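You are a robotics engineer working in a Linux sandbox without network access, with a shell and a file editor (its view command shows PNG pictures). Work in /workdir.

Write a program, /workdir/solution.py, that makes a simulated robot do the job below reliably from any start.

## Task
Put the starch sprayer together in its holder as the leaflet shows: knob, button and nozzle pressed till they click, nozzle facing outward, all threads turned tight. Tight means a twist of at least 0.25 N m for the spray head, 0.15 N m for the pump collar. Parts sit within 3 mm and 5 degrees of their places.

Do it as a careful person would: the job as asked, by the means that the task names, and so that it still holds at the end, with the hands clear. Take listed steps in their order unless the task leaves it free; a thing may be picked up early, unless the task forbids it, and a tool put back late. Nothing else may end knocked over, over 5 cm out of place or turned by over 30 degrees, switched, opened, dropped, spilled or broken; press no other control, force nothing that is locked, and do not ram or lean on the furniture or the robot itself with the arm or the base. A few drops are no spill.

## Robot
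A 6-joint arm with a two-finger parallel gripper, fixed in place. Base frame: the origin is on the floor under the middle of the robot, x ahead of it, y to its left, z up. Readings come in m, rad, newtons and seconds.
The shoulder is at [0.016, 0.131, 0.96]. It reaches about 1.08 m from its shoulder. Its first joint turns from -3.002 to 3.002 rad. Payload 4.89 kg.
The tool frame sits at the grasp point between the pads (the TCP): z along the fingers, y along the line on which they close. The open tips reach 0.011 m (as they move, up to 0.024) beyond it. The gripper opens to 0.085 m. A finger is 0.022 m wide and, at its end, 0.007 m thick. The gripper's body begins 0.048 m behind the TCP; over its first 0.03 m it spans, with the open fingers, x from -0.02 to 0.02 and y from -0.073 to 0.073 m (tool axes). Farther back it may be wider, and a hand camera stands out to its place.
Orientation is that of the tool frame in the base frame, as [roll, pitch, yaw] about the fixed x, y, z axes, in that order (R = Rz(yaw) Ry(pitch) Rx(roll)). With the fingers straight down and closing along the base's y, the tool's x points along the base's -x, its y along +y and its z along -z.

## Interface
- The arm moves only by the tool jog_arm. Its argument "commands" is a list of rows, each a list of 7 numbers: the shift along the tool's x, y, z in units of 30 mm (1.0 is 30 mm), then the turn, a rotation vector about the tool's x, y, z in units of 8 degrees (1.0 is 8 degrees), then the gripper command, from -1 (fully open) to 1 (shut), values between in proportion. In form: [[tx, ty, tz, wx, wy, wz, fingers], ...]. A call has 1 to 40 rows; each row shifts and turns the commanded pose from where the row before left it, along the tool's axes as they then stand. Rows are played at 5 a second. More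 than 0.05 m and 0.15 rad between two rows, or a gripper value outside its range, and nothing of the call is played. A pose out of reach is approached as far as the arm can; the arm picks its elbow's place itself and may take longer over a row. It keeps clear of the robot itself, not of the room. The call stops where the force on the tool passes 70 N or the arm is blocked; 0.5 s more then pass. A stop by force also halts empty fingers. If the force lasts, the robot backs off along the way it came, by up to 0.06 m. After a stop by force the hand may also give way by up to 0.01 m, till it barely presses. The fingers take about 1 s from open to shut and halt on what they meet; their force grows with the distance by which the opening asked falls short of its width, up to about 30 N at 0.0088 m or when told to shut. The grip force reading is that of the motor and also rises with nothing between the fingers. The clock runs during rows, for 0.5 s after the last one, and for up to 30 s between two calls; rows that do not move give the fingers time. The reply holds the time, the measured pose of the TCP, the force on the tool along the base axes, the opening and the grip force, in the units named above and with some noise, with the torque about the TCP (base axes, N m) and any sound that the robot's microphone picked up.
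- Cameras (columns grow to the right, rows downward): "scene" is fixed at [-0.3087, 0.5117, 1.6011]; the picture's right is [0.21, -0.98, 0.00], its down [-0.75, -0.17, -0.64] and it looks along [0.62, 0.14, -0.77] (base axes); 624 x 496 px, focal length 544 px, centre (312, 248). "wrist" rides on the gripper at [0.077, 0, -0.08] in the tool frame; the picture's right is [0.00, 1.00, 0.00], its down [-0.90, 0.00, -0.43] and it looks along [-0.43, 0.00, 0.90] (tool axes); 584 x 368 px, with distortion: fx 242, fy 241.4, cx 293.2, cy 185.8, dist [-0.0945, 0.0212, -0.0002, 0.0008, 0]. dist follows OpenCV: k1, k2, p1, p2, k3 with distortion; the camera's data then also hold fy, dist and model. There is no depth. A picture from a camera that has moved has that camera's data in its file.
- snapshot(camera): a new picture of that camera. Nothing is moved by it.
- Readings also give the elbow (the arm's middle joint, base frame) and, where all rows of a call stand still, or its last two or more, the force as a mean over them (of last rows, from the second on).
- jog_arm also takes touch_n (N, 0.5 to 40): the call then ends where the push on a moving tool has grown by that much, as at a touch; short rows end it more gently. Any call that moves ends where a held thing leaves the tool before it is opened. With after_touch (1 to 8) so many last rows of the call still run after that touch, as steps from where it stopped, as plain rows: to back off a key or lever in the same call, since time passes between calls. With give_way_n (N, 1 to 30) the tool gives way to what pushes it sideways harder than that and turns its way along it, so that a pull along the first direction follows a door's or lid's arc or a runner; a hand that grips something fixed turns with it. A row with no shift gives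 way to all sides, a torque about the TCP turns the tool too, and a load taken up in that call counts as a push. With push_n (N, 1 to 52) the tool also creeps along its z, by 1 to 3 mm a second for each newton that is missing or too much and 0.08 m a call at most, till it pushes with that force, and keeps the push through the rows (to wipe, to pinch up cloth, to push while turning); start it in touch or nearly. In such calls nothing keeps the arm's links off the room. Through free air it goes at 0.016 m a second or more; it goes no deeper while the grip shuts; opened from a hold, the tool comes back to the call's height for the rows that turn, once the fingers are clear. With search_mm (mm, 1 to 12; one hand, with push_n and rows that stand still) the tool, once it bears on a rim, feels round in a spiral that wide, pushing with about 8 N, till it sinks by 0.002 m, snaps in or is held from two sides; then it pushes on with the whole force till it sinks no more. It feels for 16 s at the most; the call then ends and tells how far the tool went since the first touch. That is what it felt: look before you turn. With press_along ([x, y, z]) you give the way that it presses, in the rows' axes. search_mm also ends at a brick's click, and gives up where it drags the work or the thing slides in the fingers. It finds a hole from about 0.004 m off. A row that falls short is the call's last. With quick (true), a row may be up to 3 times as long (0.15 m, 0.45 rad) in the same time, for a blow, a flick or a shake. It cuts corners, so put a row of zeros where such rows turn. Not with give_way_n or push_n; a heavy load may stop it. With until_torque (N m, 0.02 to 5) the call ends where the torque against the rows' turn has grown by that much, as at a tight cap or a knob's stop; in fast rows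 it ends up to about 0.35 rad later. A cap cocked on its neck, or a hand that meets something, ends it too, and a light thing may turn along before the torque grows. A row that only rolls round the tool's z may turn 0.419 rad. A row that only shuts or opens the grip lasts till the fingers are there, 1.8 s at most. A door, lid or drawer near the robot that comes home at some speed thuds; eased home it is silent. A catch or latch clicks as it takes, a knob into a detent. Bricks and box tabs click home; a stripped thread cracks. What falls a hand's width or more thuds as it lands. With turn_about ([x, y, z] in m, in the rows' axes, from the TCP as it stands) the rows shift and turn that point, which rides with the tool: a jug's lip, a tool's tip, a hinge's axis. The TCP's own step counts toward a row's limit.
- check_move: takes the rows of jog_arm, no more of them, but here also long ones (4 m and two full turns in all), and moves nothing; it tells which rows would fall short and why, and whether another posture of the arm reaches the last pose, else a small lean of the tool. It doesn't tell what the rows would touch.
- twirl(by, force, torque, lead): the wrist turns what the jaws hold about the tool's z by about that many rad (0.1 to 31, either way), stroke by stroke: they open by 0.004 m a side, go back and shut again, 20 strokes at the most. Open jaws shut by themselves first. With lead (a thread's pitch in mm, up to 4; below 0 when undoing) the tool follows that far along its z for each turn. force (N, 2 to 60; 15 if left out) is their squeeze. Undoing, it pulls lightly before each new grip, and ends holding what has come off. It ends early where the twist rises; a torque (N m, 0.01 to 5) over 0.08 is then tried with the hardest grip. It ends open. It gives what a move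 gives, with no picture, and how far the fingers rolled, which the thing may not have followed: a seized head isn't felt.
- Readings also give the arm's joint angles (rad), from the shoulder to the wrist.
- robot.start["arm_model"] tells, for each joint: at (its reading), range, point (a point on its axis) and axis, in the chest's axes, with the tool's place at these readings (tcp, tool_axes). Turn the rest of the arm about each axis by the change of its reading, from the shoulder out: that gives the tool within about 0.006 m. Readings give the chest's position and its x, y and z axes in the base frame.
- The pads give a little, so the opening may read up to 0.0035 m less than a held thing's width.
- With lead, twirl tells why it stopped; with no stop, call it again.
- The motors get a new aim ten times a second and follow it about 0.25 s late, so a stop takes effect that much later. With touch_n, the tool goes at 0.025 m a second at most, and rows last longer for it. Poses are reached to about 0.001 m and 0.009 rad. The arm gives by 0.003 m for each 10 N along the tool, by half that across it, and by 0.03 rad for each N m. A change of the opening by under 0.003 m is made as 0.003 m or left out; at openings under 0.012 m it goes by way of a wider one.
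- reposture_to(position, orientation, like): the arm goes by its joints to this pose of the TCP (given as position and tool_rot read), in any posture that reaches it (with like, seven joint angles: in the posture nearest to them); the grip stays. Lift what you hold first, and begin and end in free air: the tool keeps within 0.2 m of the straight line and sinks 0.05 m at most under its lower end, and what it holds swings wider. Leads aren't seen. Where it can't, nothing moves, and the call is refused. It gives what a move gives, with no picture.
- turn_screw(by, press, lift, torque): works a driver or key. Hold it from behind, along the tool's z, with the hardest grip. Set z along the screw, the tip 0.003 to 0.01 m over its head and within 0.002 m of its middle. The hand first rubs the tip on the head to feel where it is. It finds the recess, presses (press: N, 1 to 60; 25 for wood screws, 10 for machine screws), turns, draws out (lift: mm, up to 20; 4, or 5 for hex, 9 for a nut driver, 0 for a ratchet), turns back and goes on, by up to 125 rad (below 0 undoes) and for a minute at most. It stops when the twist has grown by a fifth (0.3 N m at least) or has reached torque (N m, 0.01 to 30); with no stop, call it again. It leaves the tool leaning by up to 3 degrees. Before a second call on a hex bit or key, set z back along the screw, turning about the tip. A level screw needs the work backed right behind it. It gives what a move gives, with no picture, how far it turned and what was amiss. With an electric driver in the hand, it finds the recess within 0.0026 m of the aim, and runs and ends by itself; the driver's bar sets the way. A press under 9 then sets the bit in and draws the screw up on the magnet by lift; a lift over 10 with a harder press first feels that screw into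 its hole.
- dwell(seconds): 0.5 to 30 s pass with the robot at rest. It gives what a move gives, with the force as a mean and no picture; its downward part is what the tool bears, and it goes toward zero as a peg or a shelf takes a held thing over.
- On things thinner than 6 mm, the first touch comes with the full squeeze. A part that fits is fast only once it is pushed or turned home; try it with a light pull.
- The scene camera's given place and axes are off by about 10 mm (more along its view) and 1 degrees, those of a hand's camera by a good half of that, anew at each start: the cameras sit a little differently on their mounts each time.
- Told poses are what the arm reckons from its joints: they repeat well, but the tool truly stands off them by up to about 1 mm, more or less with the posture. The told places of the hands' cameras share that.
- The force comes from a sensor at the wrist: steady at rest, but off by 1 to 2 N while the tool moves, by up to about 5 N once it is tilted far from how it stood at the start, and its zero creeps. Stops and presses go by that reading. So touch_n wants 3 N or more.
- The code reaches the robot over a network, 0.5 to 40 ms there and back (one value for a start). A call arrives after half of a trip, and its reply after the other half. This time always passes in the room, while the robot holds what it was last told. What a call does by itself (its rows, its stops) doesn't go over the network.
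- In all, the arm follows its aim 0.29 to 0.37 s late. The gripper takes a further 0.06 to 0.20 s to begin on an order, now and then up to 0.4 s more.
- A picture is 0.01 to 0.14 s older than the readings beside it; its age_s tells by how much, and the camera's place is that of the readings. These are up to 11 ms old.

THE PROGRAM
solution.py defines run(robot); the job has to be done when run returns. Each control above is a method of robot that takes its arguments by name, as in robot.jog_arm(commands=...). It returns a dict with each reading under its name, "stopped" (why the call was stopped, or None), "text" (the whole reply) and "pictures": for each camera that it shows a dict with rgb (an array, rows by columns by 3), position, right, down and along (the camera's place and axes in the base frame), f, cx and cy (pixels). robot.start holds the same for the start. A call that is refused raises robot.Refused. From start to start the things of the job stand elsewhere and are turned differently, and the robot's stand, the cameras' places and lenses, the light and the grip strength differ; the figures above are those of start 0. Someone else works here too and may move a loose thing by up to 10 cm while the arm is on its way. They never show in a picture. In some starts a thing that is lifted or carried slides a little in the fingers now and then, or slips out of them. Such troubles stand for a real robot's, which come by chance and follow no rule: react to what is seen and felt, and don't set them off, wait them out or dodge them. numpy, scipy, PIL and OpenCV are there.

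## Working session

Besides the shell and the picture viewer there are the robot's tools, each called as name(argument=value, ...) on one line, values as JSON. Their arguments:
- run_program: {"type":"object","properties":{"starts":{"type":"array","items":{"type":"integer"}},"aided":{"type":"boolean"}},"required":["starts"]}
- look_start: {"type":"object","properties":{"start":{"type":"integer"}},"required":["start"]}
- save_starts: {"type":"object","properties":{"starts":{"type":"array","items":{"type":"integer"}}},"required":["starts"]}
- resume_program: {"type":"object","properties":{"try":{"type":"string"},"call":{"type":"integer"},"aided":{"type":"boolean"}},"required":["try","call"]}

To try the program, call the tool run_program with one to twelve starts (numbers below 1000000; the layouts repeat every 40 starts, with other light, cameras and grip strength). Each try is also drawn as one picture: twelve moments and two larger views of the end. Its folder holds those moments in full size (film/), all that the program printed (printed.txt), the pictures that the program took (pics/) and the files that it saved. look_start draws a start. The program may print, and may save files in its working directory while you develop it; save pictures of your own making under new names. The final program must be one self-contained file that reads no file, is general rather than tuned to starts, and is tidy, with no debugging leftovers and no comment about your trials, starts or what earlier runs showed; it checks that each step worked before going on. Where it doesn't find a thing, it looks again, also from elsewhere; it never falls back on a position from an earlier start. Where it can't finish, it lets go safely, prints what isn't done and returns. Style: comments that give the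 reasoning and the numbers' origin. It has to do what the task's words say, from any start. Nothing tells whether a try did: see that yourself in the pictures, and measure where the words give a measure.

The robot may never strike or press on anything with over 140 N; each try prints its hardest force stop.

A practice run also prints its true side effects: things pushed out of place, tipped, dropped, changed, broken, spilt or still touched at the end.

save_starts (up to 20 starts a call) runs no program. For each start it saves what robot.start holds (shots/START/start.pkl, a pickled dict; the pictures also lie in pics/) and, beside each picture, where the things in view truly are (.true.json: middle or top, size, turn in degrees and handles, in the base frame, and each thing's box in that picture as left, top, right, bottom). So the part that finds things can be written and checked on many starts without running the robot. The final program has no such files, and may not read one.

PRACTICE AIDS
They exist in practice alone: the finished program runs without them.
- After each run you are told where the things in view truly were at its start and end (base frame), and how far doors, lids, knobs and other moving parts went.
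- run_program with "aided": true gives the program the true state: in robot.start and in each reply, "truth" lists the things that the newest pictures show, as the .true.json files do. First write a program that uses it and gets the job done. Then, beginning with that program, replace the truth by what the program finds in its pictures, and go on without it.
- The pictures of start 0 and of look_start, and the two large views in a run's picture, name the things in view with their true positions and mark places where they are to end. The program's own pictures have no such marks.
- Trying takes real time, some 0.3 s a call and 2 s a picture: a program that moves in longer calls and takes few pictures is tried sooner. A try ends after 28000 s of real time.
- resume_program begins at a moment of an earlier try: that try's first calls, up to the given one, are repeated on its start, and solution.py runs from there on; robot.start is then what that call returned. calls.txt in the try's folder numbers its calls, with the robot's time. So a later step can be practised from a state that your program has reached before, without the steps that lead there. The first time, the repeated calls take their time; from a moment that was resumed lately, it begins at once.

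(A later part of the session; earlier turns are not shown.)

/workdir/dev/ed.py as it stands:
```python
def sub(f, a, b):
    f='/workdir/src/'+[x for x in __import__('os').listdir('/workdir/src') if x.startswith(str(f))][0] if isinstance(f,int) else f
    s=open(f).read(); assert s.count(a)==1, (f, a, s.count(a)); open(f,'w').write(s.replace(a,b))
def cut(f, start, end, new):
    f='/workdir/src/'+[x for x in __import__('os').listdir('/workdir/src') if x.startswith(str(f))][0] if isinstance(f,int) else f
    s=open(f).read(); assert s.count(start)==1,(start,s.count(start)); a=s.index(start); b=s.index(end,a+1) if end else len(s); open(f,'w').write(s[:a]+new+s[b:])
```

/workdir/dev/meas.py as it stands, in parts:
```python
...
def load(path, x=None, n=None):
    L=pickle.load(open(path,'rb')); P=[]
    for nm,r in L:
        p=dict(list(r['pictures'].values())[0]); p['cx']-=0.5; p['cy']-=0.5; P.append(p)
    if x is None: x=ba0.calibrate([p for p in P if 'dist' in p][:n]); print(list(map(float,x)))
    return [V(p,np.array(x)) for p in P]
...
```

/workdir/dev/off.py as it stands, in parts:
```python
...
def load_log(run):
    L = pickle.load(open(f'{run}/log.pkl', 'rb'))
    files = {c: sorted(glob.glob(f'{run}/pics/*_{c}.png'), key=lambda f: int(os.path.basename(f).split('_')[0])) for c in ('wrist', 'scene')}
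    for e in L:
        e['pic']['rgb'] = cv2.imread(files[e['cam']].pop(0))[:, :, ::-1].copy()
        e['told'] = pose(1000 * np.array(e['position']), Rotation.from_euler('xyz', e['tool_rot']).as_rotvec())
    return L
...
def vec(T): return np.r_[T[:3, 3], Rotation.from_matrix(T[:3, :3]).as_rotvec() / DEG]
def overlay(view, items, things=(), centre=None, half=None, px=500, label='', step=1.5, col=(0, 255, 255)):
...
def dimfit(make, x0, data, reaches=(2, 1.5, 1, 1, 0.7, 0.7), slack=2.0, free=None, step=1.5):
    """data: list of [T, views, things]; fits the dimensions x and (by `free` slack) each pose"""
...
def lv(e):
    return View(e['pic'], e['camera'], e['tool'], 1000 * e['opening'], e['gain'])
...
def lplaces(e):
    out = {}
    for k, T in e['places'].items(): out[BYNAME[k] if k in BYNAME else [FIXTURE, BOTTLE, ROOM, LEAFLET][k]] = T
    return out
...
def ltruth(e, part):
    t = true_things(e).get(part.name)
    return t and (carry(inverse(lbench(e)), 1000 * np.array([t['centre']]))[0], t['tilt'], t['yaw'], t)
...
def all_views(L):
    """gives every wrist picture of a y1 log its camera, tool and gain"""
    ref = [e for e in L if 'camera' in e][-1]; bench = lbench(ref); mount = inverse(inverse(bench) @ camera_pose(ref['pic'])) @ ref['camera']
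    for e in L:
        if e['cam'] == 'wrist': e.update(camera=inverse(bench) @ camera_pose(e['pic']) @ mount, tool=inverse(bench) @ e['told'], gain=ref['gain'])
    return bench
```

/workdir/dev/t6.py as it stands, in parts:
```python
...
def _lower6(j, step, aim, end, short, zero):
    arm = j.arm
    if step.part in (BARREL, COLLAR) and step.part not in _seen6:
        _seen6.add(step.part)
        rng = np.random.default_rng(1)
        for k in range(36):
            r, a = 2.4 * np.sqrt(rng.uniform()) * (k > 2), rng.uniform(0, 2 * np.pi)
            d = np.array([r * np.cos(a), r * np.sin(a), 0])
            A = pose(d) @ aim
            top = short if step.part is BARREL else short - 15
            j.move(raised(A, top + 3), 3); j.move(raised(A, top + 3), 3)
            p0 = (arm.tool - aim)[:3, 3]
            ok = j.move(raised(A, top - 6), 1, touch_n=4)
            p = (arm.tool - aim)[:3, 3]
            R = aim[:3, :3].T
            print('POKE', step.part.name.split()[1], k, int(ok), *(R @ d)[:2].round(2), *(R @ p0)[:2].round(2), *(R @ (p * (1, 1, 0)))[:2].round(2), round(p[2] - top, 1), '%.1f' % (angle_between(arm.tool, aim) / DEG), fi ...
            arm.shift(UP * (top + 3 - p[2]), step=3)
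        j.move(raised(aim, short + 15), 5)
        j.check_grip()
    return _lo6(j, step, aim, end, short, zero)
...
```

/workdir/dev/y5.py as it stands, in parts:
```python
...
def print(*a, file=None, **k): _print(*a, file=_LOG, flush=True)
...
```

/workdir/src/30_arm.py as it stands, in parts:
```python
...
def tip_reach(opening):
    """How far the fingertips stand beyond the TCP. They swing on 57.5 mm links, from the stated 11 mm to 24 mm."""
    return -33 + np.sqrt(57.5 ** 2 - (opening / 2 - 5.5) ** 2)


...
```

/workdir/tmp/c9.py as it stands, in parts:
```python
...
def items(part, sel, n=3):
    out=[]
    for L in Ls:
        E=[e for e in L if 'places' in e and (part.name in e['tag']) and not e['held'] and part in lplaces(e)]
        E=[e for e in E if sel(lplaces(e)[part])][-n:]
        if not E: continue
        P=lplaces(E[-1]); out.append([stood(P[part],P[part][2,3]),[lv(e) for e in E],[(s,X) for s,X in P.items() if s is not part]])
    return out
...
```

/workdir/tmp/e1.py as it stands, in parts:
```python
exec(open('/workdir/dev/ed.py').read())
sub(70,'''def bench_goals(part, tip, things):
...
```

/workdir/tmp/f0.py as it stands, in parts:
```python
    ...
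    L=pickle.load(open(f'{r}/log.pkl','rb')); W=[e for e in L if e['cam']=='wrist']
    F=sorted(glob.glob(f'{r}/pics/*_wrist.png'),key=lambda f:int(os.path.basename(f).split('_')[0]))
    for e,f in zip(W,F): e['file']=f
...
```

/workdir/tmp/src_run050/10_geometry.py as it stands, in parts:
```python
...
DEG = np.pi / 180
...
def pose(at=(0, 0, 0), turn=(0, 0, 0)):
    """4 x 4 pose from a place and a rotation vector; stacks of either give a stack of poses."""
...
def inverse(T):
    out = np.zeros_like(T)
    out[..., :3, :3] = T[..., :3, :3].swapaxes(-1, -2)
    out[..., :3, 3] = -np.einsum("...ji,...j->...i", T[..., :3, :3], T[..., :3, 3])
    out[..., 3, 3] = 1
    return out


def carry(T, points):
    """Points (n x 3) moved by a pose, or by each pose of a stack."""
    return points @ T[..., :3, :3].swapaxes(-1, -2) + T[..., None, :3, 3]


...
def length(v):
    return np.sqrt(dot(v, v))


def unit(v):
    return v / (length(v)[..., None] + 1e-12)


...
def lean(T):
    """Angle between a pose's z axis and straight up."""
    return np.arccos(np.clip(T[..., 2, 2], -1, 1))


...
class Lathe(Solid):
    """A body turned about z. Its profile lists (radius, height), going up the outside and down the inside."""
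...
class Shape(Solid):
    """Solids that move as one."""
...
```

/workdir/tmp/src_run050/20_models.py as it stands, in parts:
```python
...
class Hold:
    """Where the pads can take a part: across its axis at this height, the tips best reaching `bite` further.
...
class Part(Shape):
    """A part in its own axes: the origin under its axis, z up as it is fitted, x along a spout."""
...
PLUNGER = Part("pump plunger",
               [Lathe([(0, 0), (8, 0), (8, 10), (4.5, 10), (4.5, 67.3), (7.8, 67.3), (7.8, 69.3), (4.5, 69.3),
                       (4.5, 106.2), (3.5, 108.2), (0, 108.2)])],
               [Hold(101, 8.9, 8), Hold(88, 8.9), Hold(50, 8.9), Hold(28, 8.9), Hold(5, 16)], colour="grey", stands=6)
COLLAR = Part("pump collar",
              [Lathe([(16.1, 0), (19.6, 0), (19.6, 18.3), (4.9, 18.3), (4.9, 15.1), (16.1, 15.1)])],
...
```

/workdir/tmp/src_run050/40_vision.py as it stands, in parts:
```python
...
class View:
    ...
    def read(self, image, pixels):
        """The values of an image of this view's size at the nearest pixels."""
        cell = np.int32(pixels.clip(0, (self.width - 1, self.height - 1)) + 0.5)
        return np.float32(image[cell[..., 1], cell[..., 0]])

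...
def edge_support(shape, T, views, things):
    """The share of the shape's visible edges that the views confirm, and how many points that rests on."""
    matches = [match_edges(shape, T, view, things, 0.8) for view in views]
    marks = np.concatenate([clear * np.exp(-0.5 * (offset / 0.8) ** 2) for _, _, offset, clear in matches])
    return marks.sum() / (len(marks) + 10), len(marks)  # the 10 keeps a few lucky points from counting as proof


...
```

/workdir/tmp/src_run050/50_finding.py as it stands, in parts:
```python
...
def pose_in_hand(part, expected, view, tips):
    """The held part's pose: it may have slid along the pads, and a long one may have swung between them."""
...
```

View /workdir/tmp/v.png

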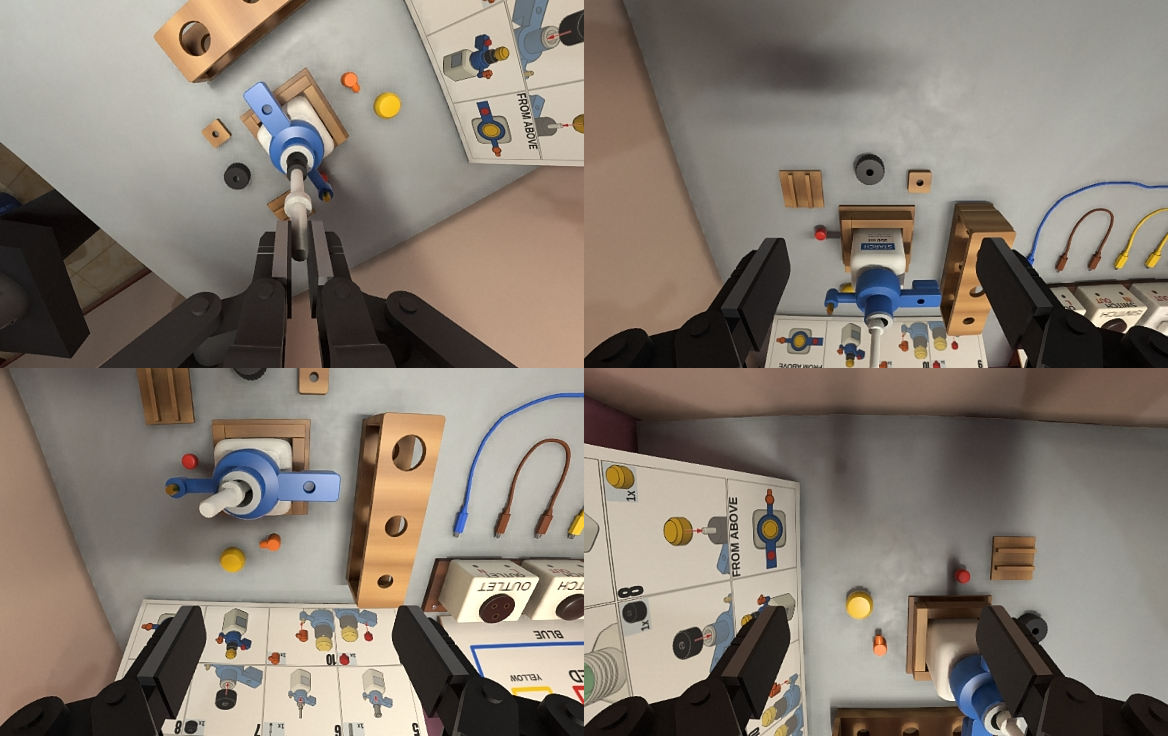

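```bash
cd /workdir && cat dev/off.py; cat tmp/f1.py | head -40
```

```text
"""offline helpers: load the sources and a run's pictures"""
import glob, pickle, json, time, sys, os
for _f in sorted(glob.glob('/workdir/src/*.py')): exec(compile(open(_f).read(), _f, 'exec'))
exec(open('/workdir/dev/spy.py').read())
sys.path.insert(0, '/workdir/dev'); from sheet import sheet
np.set_printoptions(suppress=True, precision=2, linewidth=170)
I4 = np.eye(4)
def load_log(run):
    L = pickle.load(open(f'{run}/log.pkl', 'rb'))
    files = {c: sorted(glob.glob(f'{run}/pics/*_{c}.png'), key=lambda f: int(os.path.basename(f).split('_')[0])) for c in ('wrist', 'scene')}
    for e in L:
        e['pic']['rgb'] = cv2.imread(files[e['cam']].pop(0))[:, :, ::-1].copy()
        e['told'] = pose(1000 * np.array(e['position']), Rotation.from_euler('xyz', e['tool_rot']).as_rotvec())
    return L
def mk_view(e, bench, mount, gain=1.0):
    if e['cam'] == 'scene': return View(e['pic'], inverse(bench) @ camera_pose(e['pic']))
    return View(e['pic'], inverse(bench) @ camera_pose(e['pic']) @ mount, inverse(bench) @ e['told'], 1000 * e['opening'], gain)
def vec(T): return np.r_[T[:3, 3], Rotation.from_matrix(T[:3, :3]).as_rotvec() / DEG]
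def overlay(view, items, things=(), centre=None, half=None, px=500, label='', step=1.5, col=(0, 255, 255)):
    im = np.uint8(view.rgb.clip(0, 255))[:, :, ::-1].copy()
    if centre is None: s = px / view.width; M = np.array([[s, 0, (s-1)/2], [0, s, (s-1)/2]]); size = (px, int(view.height * s))
    else:
        c = view.project(np.array(centre, float)); hp = half * view.matrix[0, 0] / length(centre - view.eye); s = px / (2 * hp)
        M = np.array([[s, 0, px / 2 - s * c[0]], [0, s, px / 2 - s * c[1]]]); size = (px, px)
    im = cv2.warpAffine(im, M, size, flags=cv2.INTER_CUBIC)
    for shape, T in items:
        P, W = shape.edges(T, view.eye, step); P = P[length(W) > 0]; P = P[view.sees(P, [(shape, T)] + [t for t in things if t[0] is not shape])]
        for q in view.project(P) * s + M[:, 2]: cv2.circle(im, (int(q[0] * 16), int(q[1] * 16)), 10, col, -1, cv2.LINE_AA, 4)
    cv2.putText(im, label, (5, 15), 0, 0.5, (0, 255, 0), 1)
    return im

def dimfit(make, x0, data, reaches=(2, 1.5, 1, 1, 0.7, 0.7), slack=2.0, free=None, step=1.5):
    """data: list of [T, views, things]; fits the dimensions x and (by `free` slack) each pose"""
    x = np.array(x0, float); ch = np.zeros(len(x) + 6 * len(data))
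    for reach in reaches:
        S = make(*x); D = [make(*(x + 1e-3 * np.eye(len(x))[k])) for k in range(len(x))]; rows = []
        for i, (T, views, things) in enumerate(data):
            for v in views:
                P, W = S.edges(T, v.eye, step); seen = v.sees(P, [(S, T)] + things) & (length(W) > 0)
                if not seen.any(): continue
                px, n = v.normals(P[seen], W[seen]); off, clear = v.edge_near(px, n, reach)
                push = np.column_stack([dot(v.project(P[seen] + 0.1 * k) - px, n) / 0.1 for k in np.eye(3)])
                J = np.zeros((len(px), len(ch)))
                for k, d in enumerate(D):
                    Q = d.edges(T, v.eye, step)[0]
                    if Q.shape == P.shape: J[:, k] = dot((Q - P)[seen], push) / 1e-3
                J[:, len(x) + 6 * i:len(x) + 6 * i + 6] = pose_slopes(P[seen], push, T); rows.append((J, off, clear))
        st = best_step(rows, reach, np.r_[np.full(len(x), slack), np.tile(free if free is not None else [1e-3] * 6, len(data))], ch); ch += st; x += st[:len(x)]
        for i, d in enumerate(data): s6 = st[len(x) + 6 * i:][:6]; d[0] = d[0] @ pose(s6[:3], s6[3:] * DEG)
    return x
def calibrated(run):
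    """log, mount, bench for an aided run whose first pictures are the survey"""
    L = load_log(run); f = f'{run}/cal.pkl'
    if not os.path.exists(f):
        W = [e for e in L if e['tag'] == 'survey']; mount = calibrate([e['pic'] for e in W]); b = true_bench(L[0])
        T, seat = fit_mount(LANDMARKS, I4, [mk_view(e, b, mount) for e in W], [(BOTTLE, I4)], (3, 2, 1.5, 1, .7, .7))
        pickle.dump((mount @ seat, b @ pose(T[:3, 3], (0, 0, heading(T)))), open(f, 'wb'))
    return (L, *pickle.load(open(f, 'rb')))
def survey_views(run, tag='survey'):
    L, mount, bench = calibrated(run); W = [e for e in L if e['tag'] == tag]
    V = [mk_view(e, bench, mount) for e in W]; g = white_balance(V)
    P = {}
    for e in L[:12]: P.update(true_places(e, bench))
    return [mk_view(e, bench, mount, g) for e in W], P, (L, mount, bench, g)
def lv(e):
    return View(e['pic'], e['camera'], e['tool'], 1000 * e['opening'], e['gain'])
BYNAME = {p.name: p for p in PARTS}
def lplaces(e):
    out = {}
    for k, T in e['places'].items(): out[BYNAME[k] if k in BYNAME else [FIXTURE, BOTTLE, ROOM, LEAFLET][k]] = T
    return out
def lbench(e): return e['told'] @ inverse(e['tool'])
def ltruth(e, part):
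    t = true_things(e).get(part.name)
    return t and (carry(inverse(lbench(e)), 1000 * np.array([t['centre']]))[0], t['tilt'], t['yaw'], t)
class _NoArm:
    def jaws(s, *a): pass
def mk_cell(places, views=(), done=(), cls=None):
    c = (cls or Cell).__new__(cls or Cell); c.places = dict(places); c.views = list(views); c.done = list(done); c.unsure = set(); c.refuted = {p: [] for p in PARTS}; c.held = None; c.likeliest = {p: [pose((0,0,100))] for p in PARTS}; c.likeliest[PLUNGER] += [stood(hole.at, PLUNGER.stands) for hole in RACK_HOLES]
    c.random = np.random.default_rng(0); c.arm = _NoArm(); c.tour = lambda *a: []; c.fast = set(); return c
def all_views(L):
    """gives every wrist picture of a y1 log its camera, tool and gain"""
    ref = [e for e in L if 'camera' in e][-1]; bench = lbench(ref); mount = inverse(inverse(bench) @ camera_pose(ref['pic'])) @ ref['camera']
    for e in L:
        if e['cam'] == 'wrist': e.update(camera=inverse(bench) @ camera_pose(e['pic']) @ mount, tool=inverse(bench) @ e['told'], gain=ref['gain'])
    return bench
"""f1.py k: candidate fits for every second case -> tmp/fits{k}.pkl"""
import sys
exec(open('/workdir/dev/off.py').read())
cases=pickle.load(open('tmp/cases.pkl','rb')); k=int(sys.argv[1])
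rng=np.random.default_rng(0)
sel=[c for c in cases if c['part'] in('thumb button','spray nozzle','pump knob') and (abs(c['est']-c['true'])>15 or rng.random()<0.35)][k::2]
def lying_at(part, spot, views, things):
    def score(poses): return likeness(part, poses @ pose(-part.middle), views)
    def settle(poses):
        lowest = carry(poses, part.skin - part.middle)[..., 2].min(-1)
        poses[:, 2, 3] -= lowest * (lowest < 6); return poses
    random = np.random.default_rng(2); n=2500
    turns = about("z", random.uniform(-np.pi, np.pi, n)); turns=turns@SIDEWAYS@turns[::-1]
    poses = pose(spot) @ turns @ pose(part.middle - random.choice(part.flesh, n))
    return climb(score, settle(poses), (5, 5, 3, 0, 0, 15), 6, settle) @ pose(-part.middle)
out=[]
for c in sel:
    part=BYNAME[c['part']]; es=c['es']
    for e in es: e['pic']['rgb']=cv2.imread(e['file'])[:,:,::-1].copy(); e['told']=pose(1000*np.array(e['position']),Rotation.from_euler('xyz',e['tool_rot']).as_rotvec())
    views=[lv(e) for e in es]; P=lplaces(es[-1]); cell=mk_cell(P,views); T=P[part]; things=cell.things(part)
    tr=[t for t in (ltruth(e,part) for e in es) if t]
    if not tr: continue
    spot=carry(T,part.skin).mean(0); res=[]
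    for tag,G in (('old',other_ways(part,T,views,True)),('free',other_ways(part,pose_at(part,spot,views,things,False),views,True)),('lying',other_ways(part,lying_at(part,spot,views,things),views,True))):
        for g in G:
            F=cell.settled(part,g,views); q=cell.quality(part,F,views); n=edge_support(part,F,views,things)[1]
            mid=carry(F,(part.middle+(4.5-part.middle[0] if part is NOZZLE else 0,0,0))[None])[0]
            res.append((tag,q,n,lean(F)/DEG,clearance(carry(F,part.skin),0,things),length(mid-tr[0][0]),F))
    out.append((c['run'],c['n'],c['part'],c['est'],c['true'],res))
    for e in es: del e['pic']['rgb']
pickle.dump(out,open(f'tmp/fits{k}.pkl','wb')); print(len(out),time.process_time())
```

```bash
cd /workdir && python - <<'E'
exec(open('/workdir/dev/off.py').read())
L=load_log('runs/053_start422')
ims=[]
for k in (41,42,43,44):
    e=L[k]; v=lv(e); P=lplaces(e)
    T=P[PLUNGER] if PLUNGER in P else e['tool']@e['grip']
    ims.append(overlay(v,[(PLUNGER,T)],[(s,t) for s,t in P.items()],centre=carry(T,np.array([[0,0,75.]]))[0],half=45,px=380,step=2.5))
all_views(L); P=lplaces(L[44])
for k in (46,47,48,52):
    e=L[k]; v=lv(e)
    ims.append(overlay(v,[],[],centre=(0,0,165),half=50,px=380))
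cv2.imwrite('tmp/v.png',np.vstack([np.hstack(ims[:4]),np.hstack(ims[4:])]))
E
```

```text
(no output)
```

View /workdir/tmp/v.png

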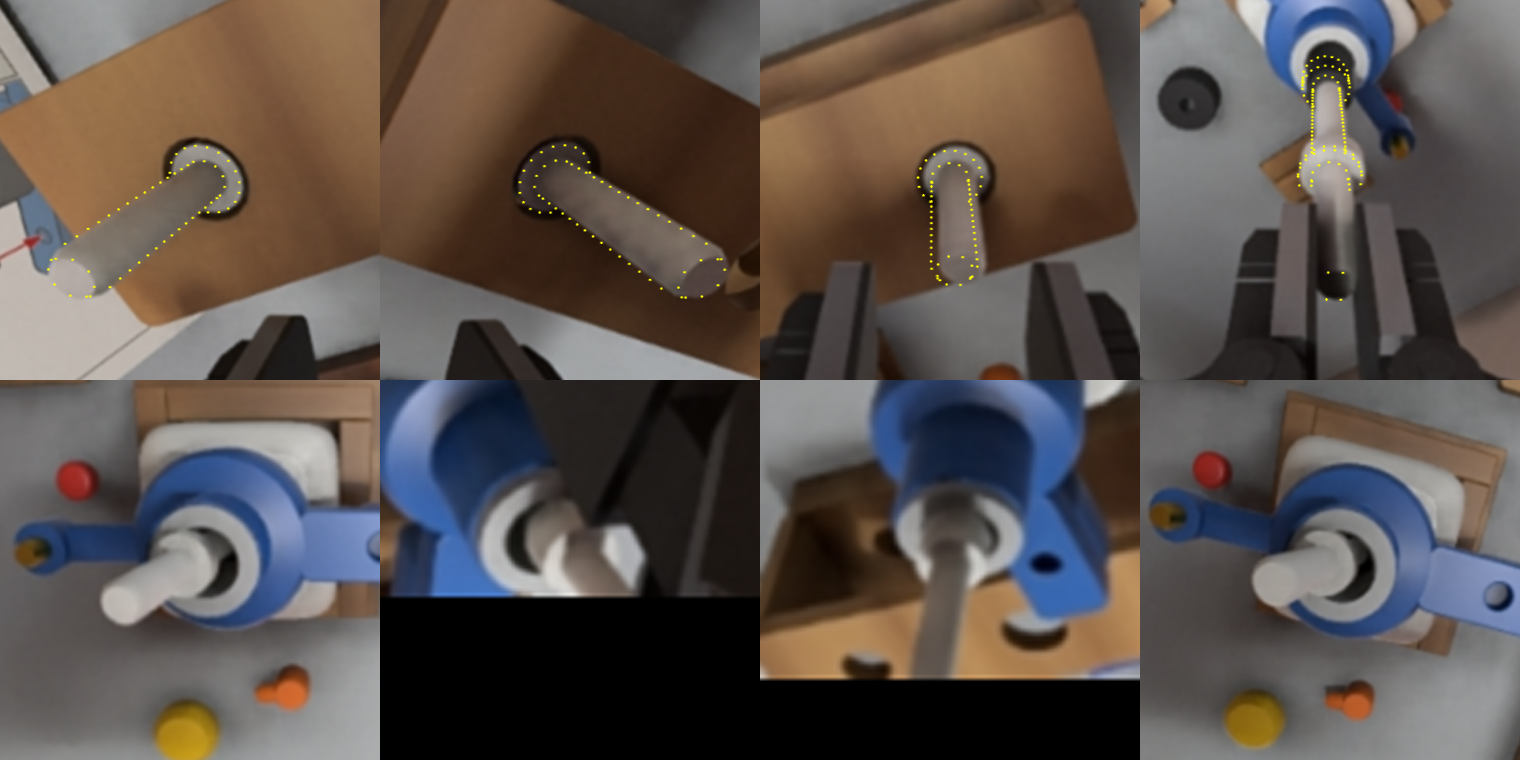

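```bash
cd /workdir && python - <<'E'
import pickle,glob
for f in sorted(glob.glob('runs/*/log.pkl')):
    try: L=pickle.load(open(f,'rb'))
    except Exception as e: continue
    ks=[(i,t['tilt']) for i,e in enumerate(L) for t in e['truth'] or [] if t['name']=='pump plunger' and t.get('tilt',0)>20 and 'camera' in e]
    if ks: print(f,ks[:12])
E
```

```text
Traceback (most recent call last):
  File "<stdin>", line 5, in <module>
TypeError: tuple indices must be integers or slices, not str
```

```bash
cd /workdir && python - <<'E'
import pickle,glob
for f in sorted(glob.glob('runs/*/log.pkl')):
    try:
        L=pickle.load(open(f,'rb'))
        ks=[(i,t['tilt']) for i,e in enumerate(L) for t in e['truth'] or [] if t['name']=='pump plunger' and t.get('tilt',0)>20]
    except Exception as e: continue
    if ks: print(f,ks[:12])
E
python - <<'E'
exec(open('/workdir/dev/off.py').read())
ims=[]
for r in ('053_start773','053_start775','053_start579','053_start422'):
    L=load_log('runs/'+r)
    for e in L:
        if e.get('held')=='pump plunger':
            v=lv(e); T=e['tool']@e['grip']
            ims.append(overlay(v,[],[],centre=carry(T,np.array([[0,0,60.]]))[0],half=32,px=380,step=2.5)); break
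cv2.imwrite('tmp/v.png',np.hstack(ims))
E
```

```text
runs/027_start238/log.pkl [(44, 57), (45, 57), (46, 57), (47, 57), (48, 57), (49, 57), (50, 57), (51, 57), (52, 57), (53, 57), (54, 57), (55, 57)]
runs/028_start249/log.pkl [(53, 90), (54, 90), (55, 90), (56, 90), (57, 90), (58, 90), (59, 90), (60, 90), (61, 90), (62, 90)]
runs/028_start255/log.pkl [(63, 90), (64, 90), (65, 90), (66, 90), (67, 90), (68, 90), (69, 90), (70, 90), (71, 90), (72, 90), (73, 90), (74, 90)]
runs/044_start732/log.pkl [(53, 90), (54, 90), (55, 90), (56, 90), (57, 90), (58, 90), (59, 90), (60, 90), (61, 90)]
runs/048_start641/log.pkl [(106, 99), (107, 99), (108, 99), (109, 99), (110, 99), (111, 99)]
```

View /workdir/tmp/v.png

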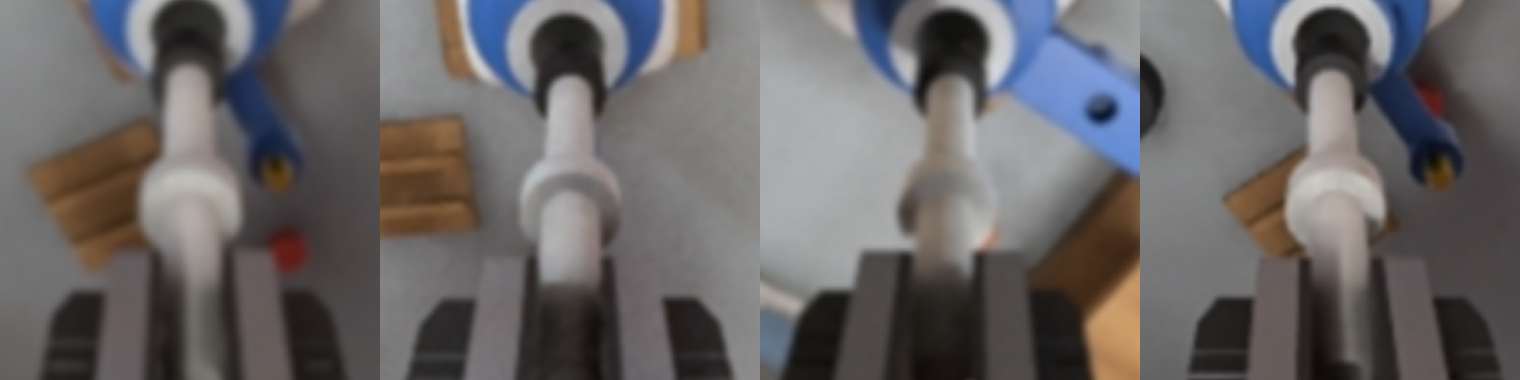

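```bash
cd /workdir && python - <<'E'
exec(open('/workdir/dev/off.py').read())
ims=[]
for r in ('044_start732','028_start249','028_start255'):
    L=load_log('runs/'+r); all_views(L)
    c=[]
    for i,e in enumerate(L):
        if e['cam']!='wrist': continue
        t=ltruth(e,PLUNGER)
        if t and t[1]==90 and 'places' in e and 'pump plunger' in e['places'] and 'inspect' in e['tag']:
            v=lv(e); T=e['places']['pump plunger']; d=t[0]-v.eye
            c.append((length(d)/max(0.1,length(np.cross(unit(d),T[:3,2]))),i,t[0]))
    for d,i,p in sorted(c,key=lambda x:x[0])[:2]:
        e=L[i]; print(r,i,d)
        ims.append(overlay(lv(e),[],[],centre=p,half=65,px=500))
while len(ims)%3: ims.append(ims[0]*0)
cv2.imwrite('tmp/v.png',np.vstack([np.hstack(ims[k:k+3]) for k in range(0,len(ims),3)]))
E
```

```text
044_start732 58 140.6826466136649
044_start732 59 172.33346991410855
028_start249 60 152.0211097107782
028_start249 59 167.7750334629612
028_start255 79 167.57482332124476
028_start255 94 168.05948222010923
```

View /workdir/tmp/v.png

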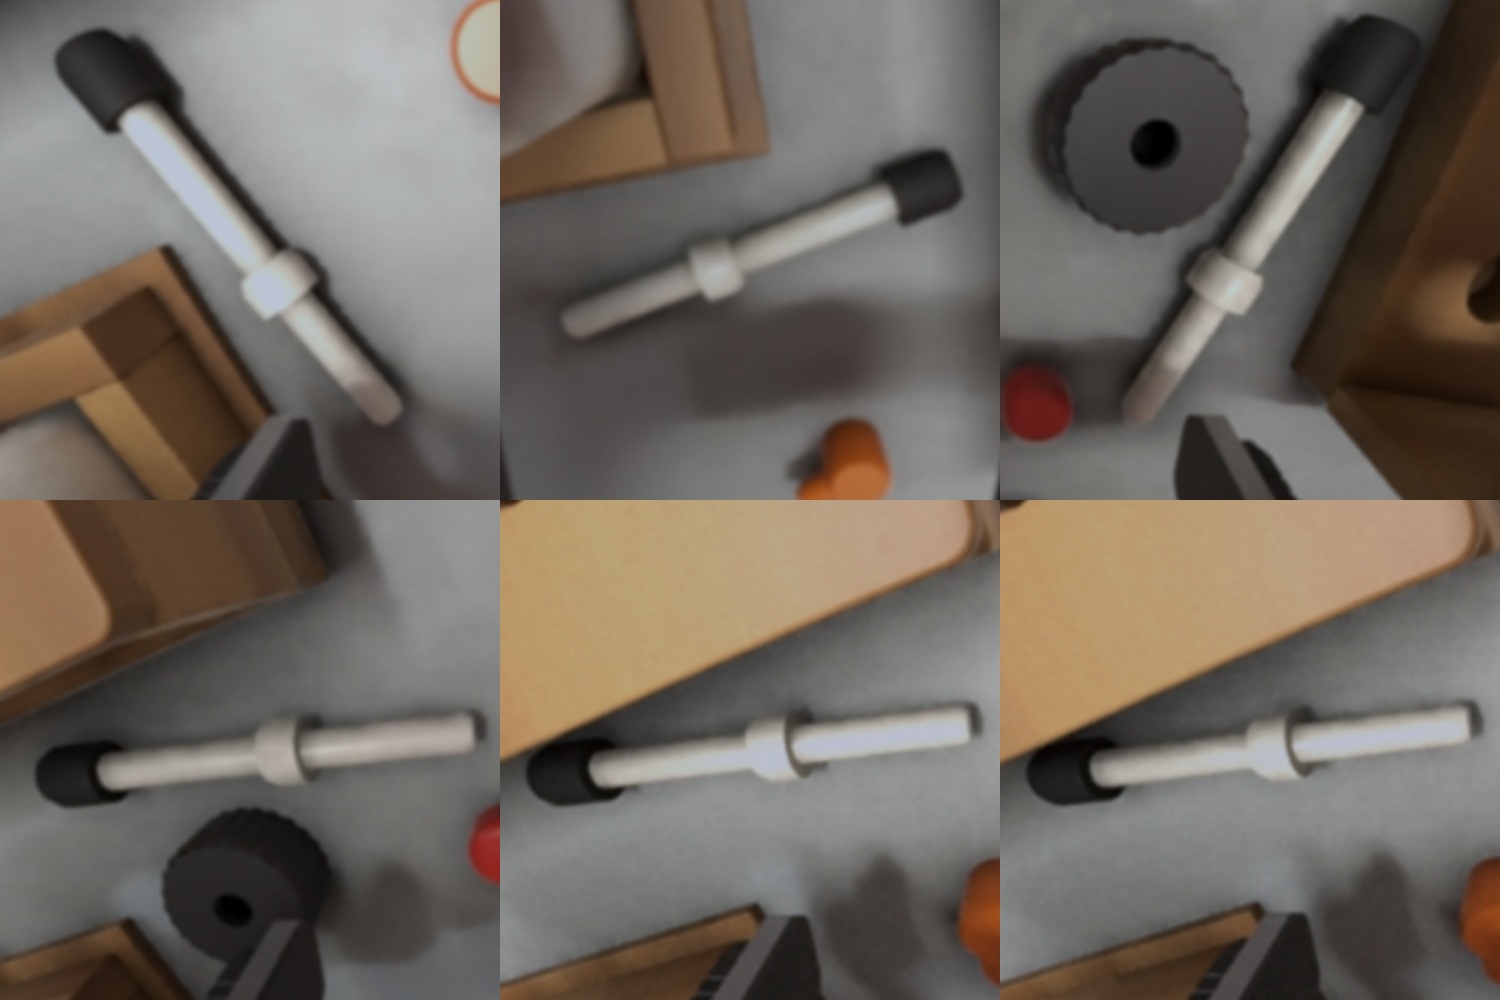

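```bash
cd /workdir && cat > tmp/d1.py <<'E'
exec(open('/workdir/dev/off.py').read())
data=[]
for r,ks in (('044_start732',(58,59,60)),('028_start249',(59,60,61))):
    L=load_log('runs/'+r); all_views(L)
    ks=[k for k in ks if 'inspect' in L[k]['tag']]
    nxt=[e for e in L[ks[-1]+1:] if 'places' in e and 'pump plunger' in e['places']]
    e=nxt[0] if nxt else L[ks[-1]]
    T=e['places']['pump plunger']; print(r,ks,vec(T),carry(T,PLUNGER.middle[None]),ltruth(L[ks[0]],PLUNGER)[:3])
    data.append([T,[lv(L[k]) for k in ks],[(s,t) for s,t in lplaces(e).items() if s is not PLUNGER]])
def make(r0,h0,r1,h1,h2,r2,h3,r3,h4,top):
    return Shape(Lathe([(0,0),(r0,0),(r1,h0),(r1,h1),(4.5,h1),(4.5,h2),(r2,h2),(r3,h3),(r3,h4),(4.5,h4),(4.5,top-2),(3.5,top),(0,top)]))
x=dimfit(make,[6.5,5,8.3,16.5,59,6.8,63,7.9,69.3,108.2],data,(3,2,2,1.5,1,1,.7,.7),slack=np.array([2,2,2,2,2,2,2,2,0.2,0.01]),free=[2,2,2,3,3,.01])
print(x)
S=make(*x); ims=[]
for T,V,th in data:
    for v in V: ims.append(overlay(v,[(S,T)],th,centre=carry(T,S.middle[None])[0],half=62,px=500,step=2))
while len(ims)%3: ims.append(ims[0]*0)
cv2.imwrite('tmp/v.png',np.vstack([np.hstack(ims[k:k+3]) for k in range(0,len(ims),3)]))
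E
python tmp/d1.py
```

```text
044_start732 [58, 59, 60] [ -99.99   70.5     7.7  -120.45  -12.71 -121.36] [[-47.08  81.79   8.11]] (array([-48.67,  81.39,   8.09]), 90, 102.0)
028_start249 [59, 60, 61] [-102.84   74.01    8.67  -79.5   -62.44  -79.09] [[-90.02 126.57   8.39]] (array([-91.42, 126.48,   8.49]), 90, -14.0)
[  5.5    3.61   7.56  16.58  58.72   6.35  61.51   7.94  69.17 108.2 ]
```

View /workdir/tmp/v.png

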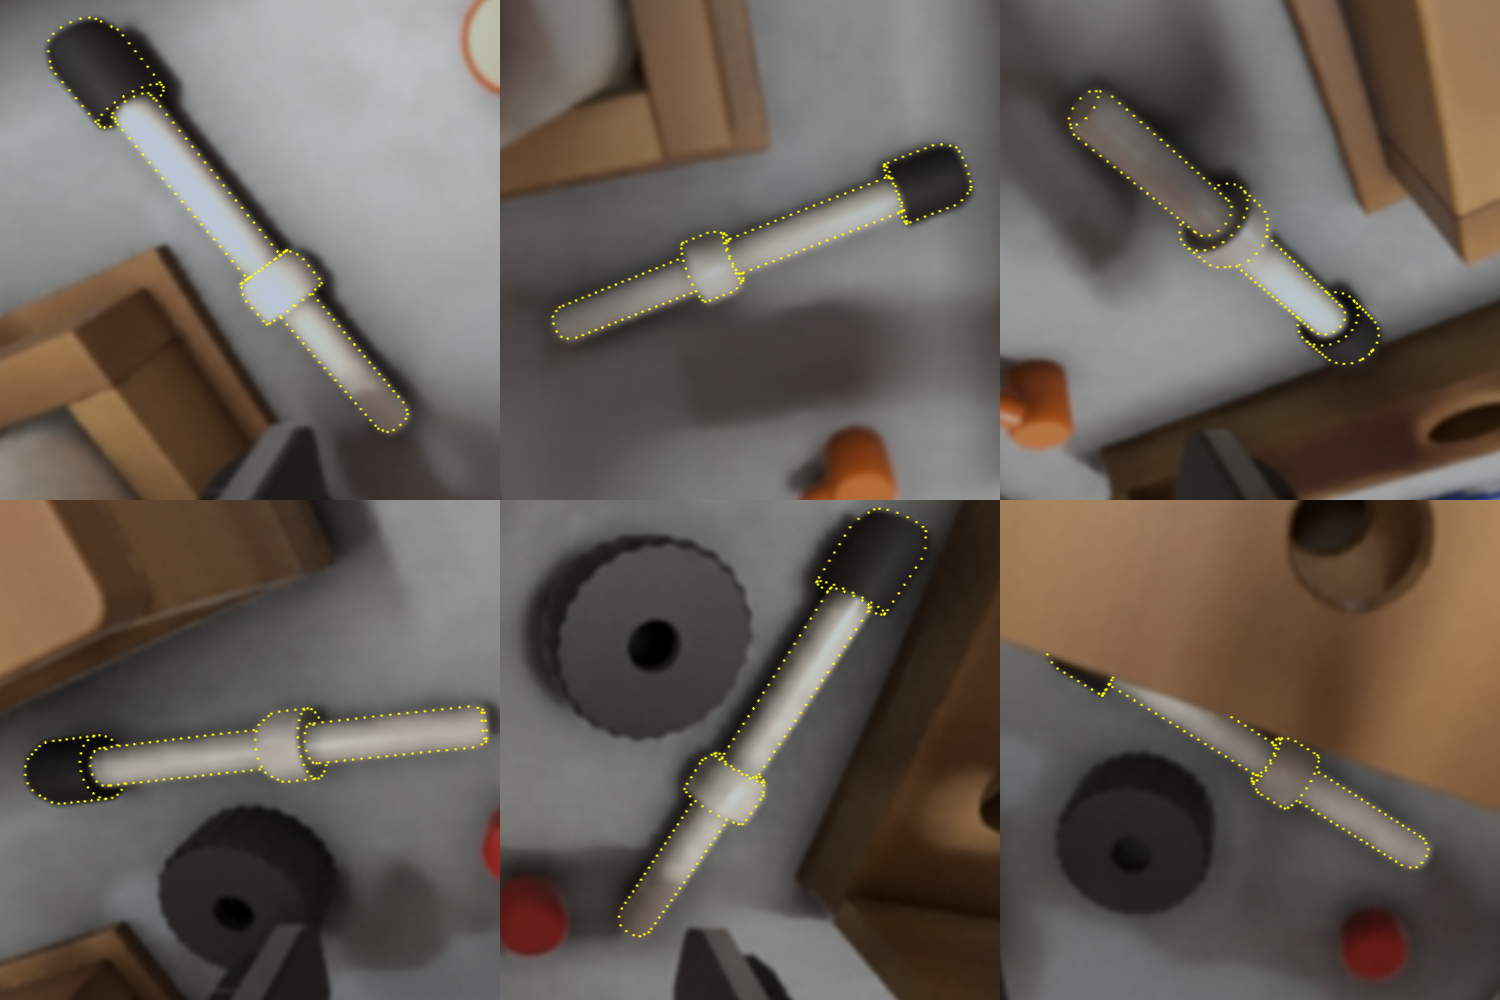

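```bash
cd /workdir && python - <<'E'
exec(open('/workdir/dev/ed.py').read())
cut(20,'''               [Lathe([(0, 0), (8, 0), (8, 10),''','COLLAR =','''               [Lathe([(0, 0), (5.8, 0), (7.8, 3.6), (7.8, 16.6), (4.5, 16.6), (4.5, 58.7), (6.3, 58.7), (7.9, 61.5),
                       (7.9, 69.2), (4.5, 69.2), (4.5, 106.2), (3.5, 108.2), (0, 108.2)])],
               [Hold(101, 8.9, 8), Hold(88, 8.9), Hold(45, 8.9), Hold(30, 8.9), Hold(10, 15.6)], colour="grey", stands=6)
''')
E
awk 'length>120' src/*.py
cat > tmp/g1.py <<'E'
exec(open('/workdir/dev/off.py').read())
OLD=Part("pump plunger",[Lathe([(0, 0), (8, 0), (8, 10), (4.5, 10), (4.5, 67.3), (7.8, 67.3), (7.8, 69.3), (4.5, 69.3),(4.5, 106.2), (3.5, 108.2), (0, 108.2)])],[], colour="grey", stands=6)
out=[]
for f in sorted(glob.glob('runs/0[345]*/log.pkl')):
    r=f[:-8]; L=pickle.load(open(f,'rb'))
    W=[e for e in L if e['cam']=='wrist']; files=sorted(glob.glob(f'{r}/pics/*_wrist.png'), key=lambda f: int(os.path.basename(f).split('_')[0]))
    for e,fn in zip(W,files):
        if e.get('held')=='pump plunger' and 'check_grip' in e['tag']:
            e['pic']['rgb']=cv2.imread(fn)[:,:,::-1].copy(); e['told']=pose(1000*np.array(e['position']),Rotation.from_euler('xyz',e['tool_rot']).as_rotvec())
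            v=lv(e); ex=e['tool']@e['grip']; t=ltruth(e,PLUNGER); row=[r[5:],t and t[1]]
            for p in (OLD,PLUNGER):
                T=pose_in_hand(p,ex,v,tip_reach(9)); sh=edge_support(p,T,[v],[])[0]
                d=(inverse(e['tool'])[:3,:3]@(carry(T,np.array([[0,0,54.]]))[0]-t[0])) if t else np.zeros(3)
                row+=[round(lean(T)/DEG,1),round(sh,2),d.round(1)]
            out.append(row)
            if max(row[2],row[5])>1.2 or (row[1] or 0)>1: print(*row)
print(len(out),np.mean([r[3] for r in out]),np.mean([r[6] for r in out]),np.std([r[4] for r in out if r[1] is not None],0),np.std([r[7] for r in out if r[1] is not None],0),np.mean([r[7] for r in out if r[1] is not None],0))
E
python tmp/g1.py
```

```text
               [Hold(101, 8.9, 8), Hold(88, 8.9), Hold(45, 8.9), Hold(30, 8.9), Hold(10, 15.6)], colour="grey", stands=6)
040_start513 0 2.6 0.5 [-0.4 -0.   0.7] 1.1 0.49 [0.1 0.  1. ]
053_start422 0 2.7 0.56 [-0.1 -0.2  0.5] 0.2 0.59 [0.4 0.  0.8]
71 0.49154929577464795 0.5907042253521126 [0.71 0.48 0.57] [0.54 0.47 0.58] [ 0.35 -0.    0.2 ]
```

```bash
cd /workdir && cat > tmp/p1.py <<'E'
import glob,numpy as np,cv2
fs=sorted(glob.glob('runs/053_*/dev.txt')); im=np.full((760,1520,3),255,np.uint8)
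for i,f in enumerate(fs):
  for r,p in enumerate(('barrel','collar')):
    R=np.array([[float(x) for x in l.split()[2:]] for l in open(f) if l.startswith('POKE '+p)])
    if not len(R): continue
    c=np.array([190+380*i,190+380*r])
    for k in range(1,4): cv2.circle(im,tuple(map(int,c)),55*k,(200,200,200),1)
    cv2.putText(im,f[5:-8]+' '+p,(380*i+5,380*r+15),0,.5,(0,0,0))
    for x in R:
        q=tuple(map(int,c+55*x[6:8]))
        cv2.circle(im,q,4,(0,160,0) if x[1] else (0,0,255),-1)
        cv2.putText(im,'%d'%x[0]+('' if x[1] else ':%.1f'%x[8]),(q[0]+5,q[1]),0,.33,(0,0,0))
    print(f,p,'scatter',(R[:,6:8]-R[:,2:4]).std(0).round(2),(R[:,6:8]-R[:,2:4]).mean(0).round(2),'pre',(R[:,4:6]-R[:,2:4]).std(0).round(2),'tilt',R[:,9].mean())
cv2.imwrite('tmp/p.png',im)
E
python tmp/p1.py
```

```text
runs/053_start422/dev.txt barrel scatter [0.41 0.5 ] [-0.07  0.01] pre [0.32 0.42] tilt 0.22499999999999998
runs/053_start579/dev.txt barrel scatter [0.38 0.43] [0.07 0.07] pre [0.48 0.37] tilt 0.33333333333333337
runs/053_start579/dev.txt collar scatter [0.35 0.42] [-0.04  0.03] pre [0.39 0.4 ] tilt 0.3194444444444444
runs/053_start773/dev.txt barrel scatter [0.31 0.37] [-0.11 -0.1 ] pre [0.36 0.35] tilt 0.3138888888888889
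runs/053_start773/dev.txt collar scatter [0.46 0.37] [-0.09  0.1 ] pre [0.34 0.32] tilt 0.2972222222222222
runs/053_start775/dev.txt barrel scatter [0.42 0.44] [0.04 0.09] pre [0.38 0.41] tilt 0.3083333333333334
runs/053_start775/dev.txt collar scatter [0.37 0.35] [-0.17 -0.06] pre [0.34 0.4 ] tilt 0.26666666666666666
```

View /workdir/tmp/p.png

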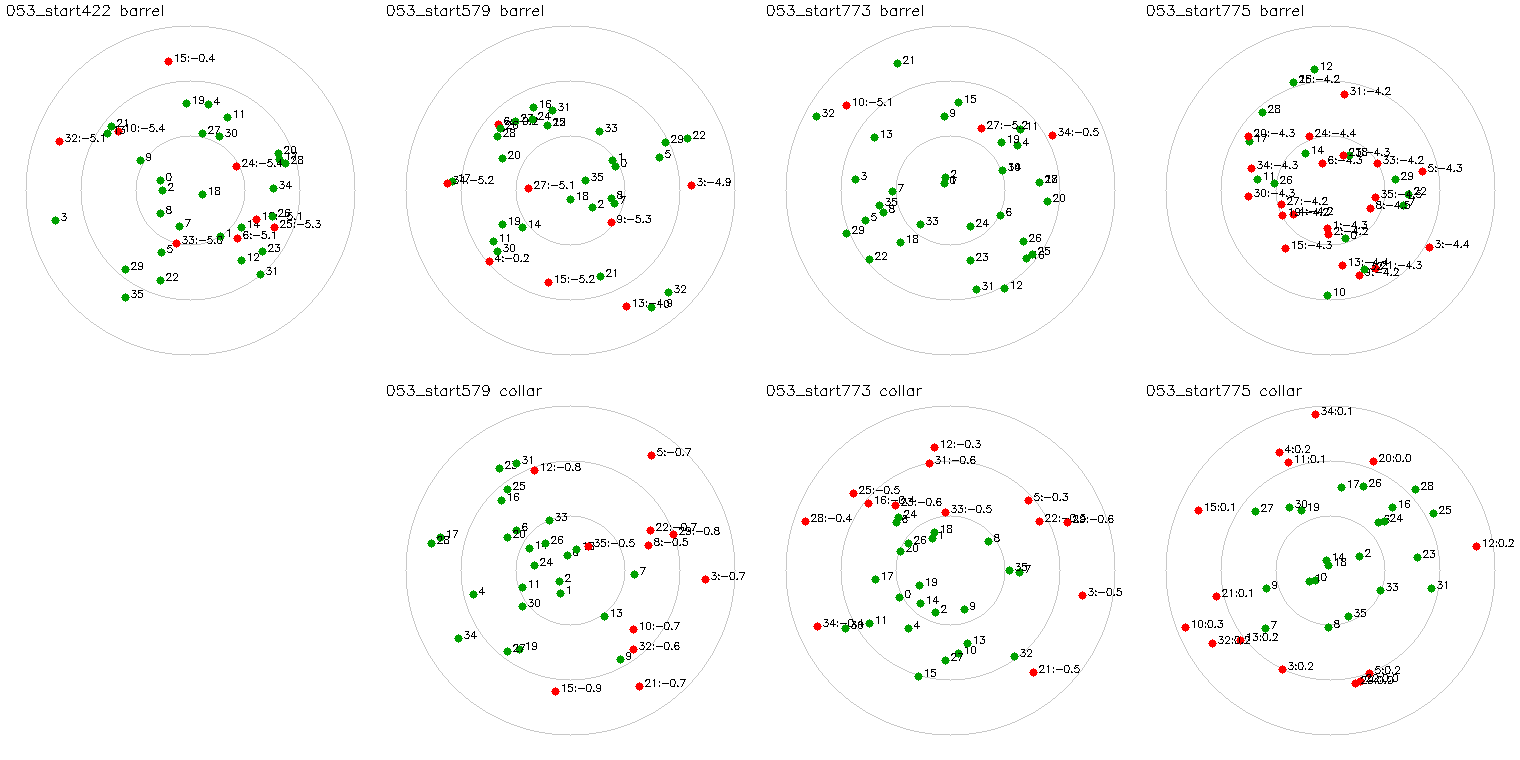

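```bash
cd /workdir && for r in 773 775 579 422; do echo $r; grep "POKE barrel" runs/053_start$r/dev.txt | awk '{printf "%s(%s,%s):%s ", $4,$9,$10,$11} END {print ""}'; done; python - <<'E'
exec(open('/workdir/dev/off.py').read())
import re
ims=[]
for f in sorted(glob.glob('runs/0[2345]*/log.pkl')):
    try:
        L=pickle.load(open(f,'rb'))
        ks=[i for i,e in enumerate(L) for t in e['truth'] or [] if t['name']=='pump barrel' and 80<t.get('tilt',0)<100 and 'inspect pump barrel' in e['tag']]
    except Exception: continue
    if ks: print(f,ks)
E
```

```text
773
1(-0.1,-0.12):-6.0 1(-0.1,-0.12):-5.7 1(-0.09,-0.22):-4.7 1(-1.71,-0.19):-5.1 1(1.23,-0.81):-5.1 1(-1.53,0.55):-5.0 1(0.92,0.46):-5.1 1(-1.04,0.02):-5.5 1(-1.21,0.4):-4.9 1(-0.1,-1.34):-5.2 0(-1.89,-1.54):-5.1 1(1.28,-1.1):-5.1 1(0.99,1.79):-5.0 1(-1.38,-0.95):-5.2 1(0.95,-0.35):-5.2 1(0.15,-1.6):-5.3 1(1.39,1.25):-5.1 1(1.62,-0.13):-5.0 1(-0.9,0.96):-5.2 1(0.94,-0.86):-5.1 1(1.77,0.2):-5.1 1(-0.95,-2.3):-5.1 1(-1.46,1.27):-4.9 1(0.37,1.28):-5.4 1(0.37,0.67):-5.7 1(1.5,1.17):-4.9 1(1.34,0.94):-5.2 0(0.58,-1.12):-5.2 1(1.62,-0.13):-5.0 1(-1.88,0.79):-5.2 1(0.95,-0.35):-5.4 1(0.48,1.8):-5.2 1(-2.43,-1.33):-5.2 1(-0.53,0.62):-5.3 0(1.87,-1.0):-0.5 1(-1.29,0.28):-5.2 
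775
1(0.28,0.88):-4.1 0(-0.04,0.7):-4.3 0(-0.03,0.8):-4.2 0(1.8,1.05):-4.4 0(-0.66,0.45):-4.2 0(1.68,-0.34):-4.3 0(-0.14,-0.49):-4.3 1(1.33,0.29):-4.4 0(0.73,0.34):-4.5 0(0.53,1.56):-4.2 1(-0.04,1.91):-4.5 1(-1.32,-0.2):-4.5 1(-0.28,-2.19):-4.2 0(0.22,1.38):-4.4 1(-0.45,-0.67):-4.5 0(-0.81,1.07):-4.3 0(-0.66,-1.96):-4.2 1(-1.47,-0.88):-4.4 1(0.35,-0.63):-4.3 0(-0.86,0.47):-4.2 0(-1.48,-0.98):-4.3 0(0.82,1.43):-4.3 1(1.42,0.08):-4.5 0(0.25,-0.63):-4.3 0(-0.38,-0.98):-4.4 1(-0.66,-1.96):-4.4 1(-1.01,-0.12):-4.2 0(-0.88,0.27):-4.2 1(-1.22,-1.41):-4.2 1(1.19,-0.2):-4.4 0(-1.49,0.12):-4.3 0(0.26,-1.73):-4.2 1(0.63,1.45):-4.6 0(0.87,-0.48):-4.2 0(-1.43,-0.39):-4.3 0(0.82,0.13):-4.5 
579
1(0.82,-0.43):-4.9 1(0.78,-0.53):-6.9 1(0.4,0.31):-5.6 0(2.2,-0.09):-4.9 0(-1.46,1.3):-0.2 1(1.63,-0.59):-5.2 0(-1.3,-1.2):-0.2 1(0.81,0.24):-5.3 1(0.76,0.15):-5.2 0(0.75,0.59):-5.3 1(1.48,2.13):-4.9 1(-1.4,0.94):-5.0 1(-0.41,-1.18):-5.3 0(1.03,2.12):-4.9 1(-0.86,0.69):-5.2 0(-0.39,1.68):-5.2 1(-0.67,-1.5):-4.9 1(-2.14,-0.15):-5.0 1(0.0,0.17):-5.4 1(-1.22,0.63):-5.1 1(-1.23,-0.58):-5.0 1(0.55,1.57):-5.1 1(2.13,-0.94):-5.1 1(-0.99,-1.24):-5.2 1(-0.68,-1.28):-5.1 1(-0.41,-1.18):-6.0 1(-1.26,-1.11):-5.3 0(-0.75,-0.03):-5.1 1(-1.31,-0.98):-6.1 1(1.73,-0.86):-5.3 1(-1.32,1.12):-5.8 1(-0.31,-1.45):-5.4 1(1.79,1.87):-4.9 1(0.53,-1.07):-5.4 0(-2.23,-0.11):-5.2 1(0.28,-0.18):-5.4 
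422
1(-0.54,-0.18):-5.3 1(0.55,0.85):-5.9 1(-0.5,0.01):-5.5 1(-2.44,0.55):-4.9 1(0.34,-1.55):-5.1 1(-0.51,1.13):-5.1 0(0.86,0.89):-5.1 1(-0.19,0.67):-5.5 1(-0.54,0.43):-6.2 1(-0.9,-0.53):-5.3 0(-1.3,-1.07):-5.4 1(0.69,-1.31):-5.1 1(0.93,1.29):-4.9 1(-1.5,-1.03):-4.9 1(0.93,0.68):-5.3 0(-0.4,-2.34):-0.4 0(1.21,0.53):-5.1 1(1.63,-0.56):-5.2 1(0.22,0.09):-6.0 1(-0.07,-1.58):-5.1 1(1.61,-0.66):-6.6 1(-1.42,-1.15):-4.9 1(-0.53,1.64):-5.1 1(1.31,1.12):-5.0 0(0.84,-0.42):-5.4 0(1.54,0.68):-5.3 1(1.5,0.48):-5.1 1(0.23,-1.03):-5.3 1(1.74,-0.48):-5.4 1(-1.17,1.45):-5.1 1(0.54,-0.98):-5.4 1(1.28,1.53):-5.1 0(-2.38,-0.88):-5.1 0(-0.24,0.98):-5.0 1(1.52,-0.03):-5.3 1(-1.18,1.96):-5.0 
runs/025_start46/log.pkl [50, 51, 52, 60, 61, 69, 70]
runs/028_start242/log.pkl [68, 69, 70]
runs/028_start255/log.pkl [53, 54, 55]
```

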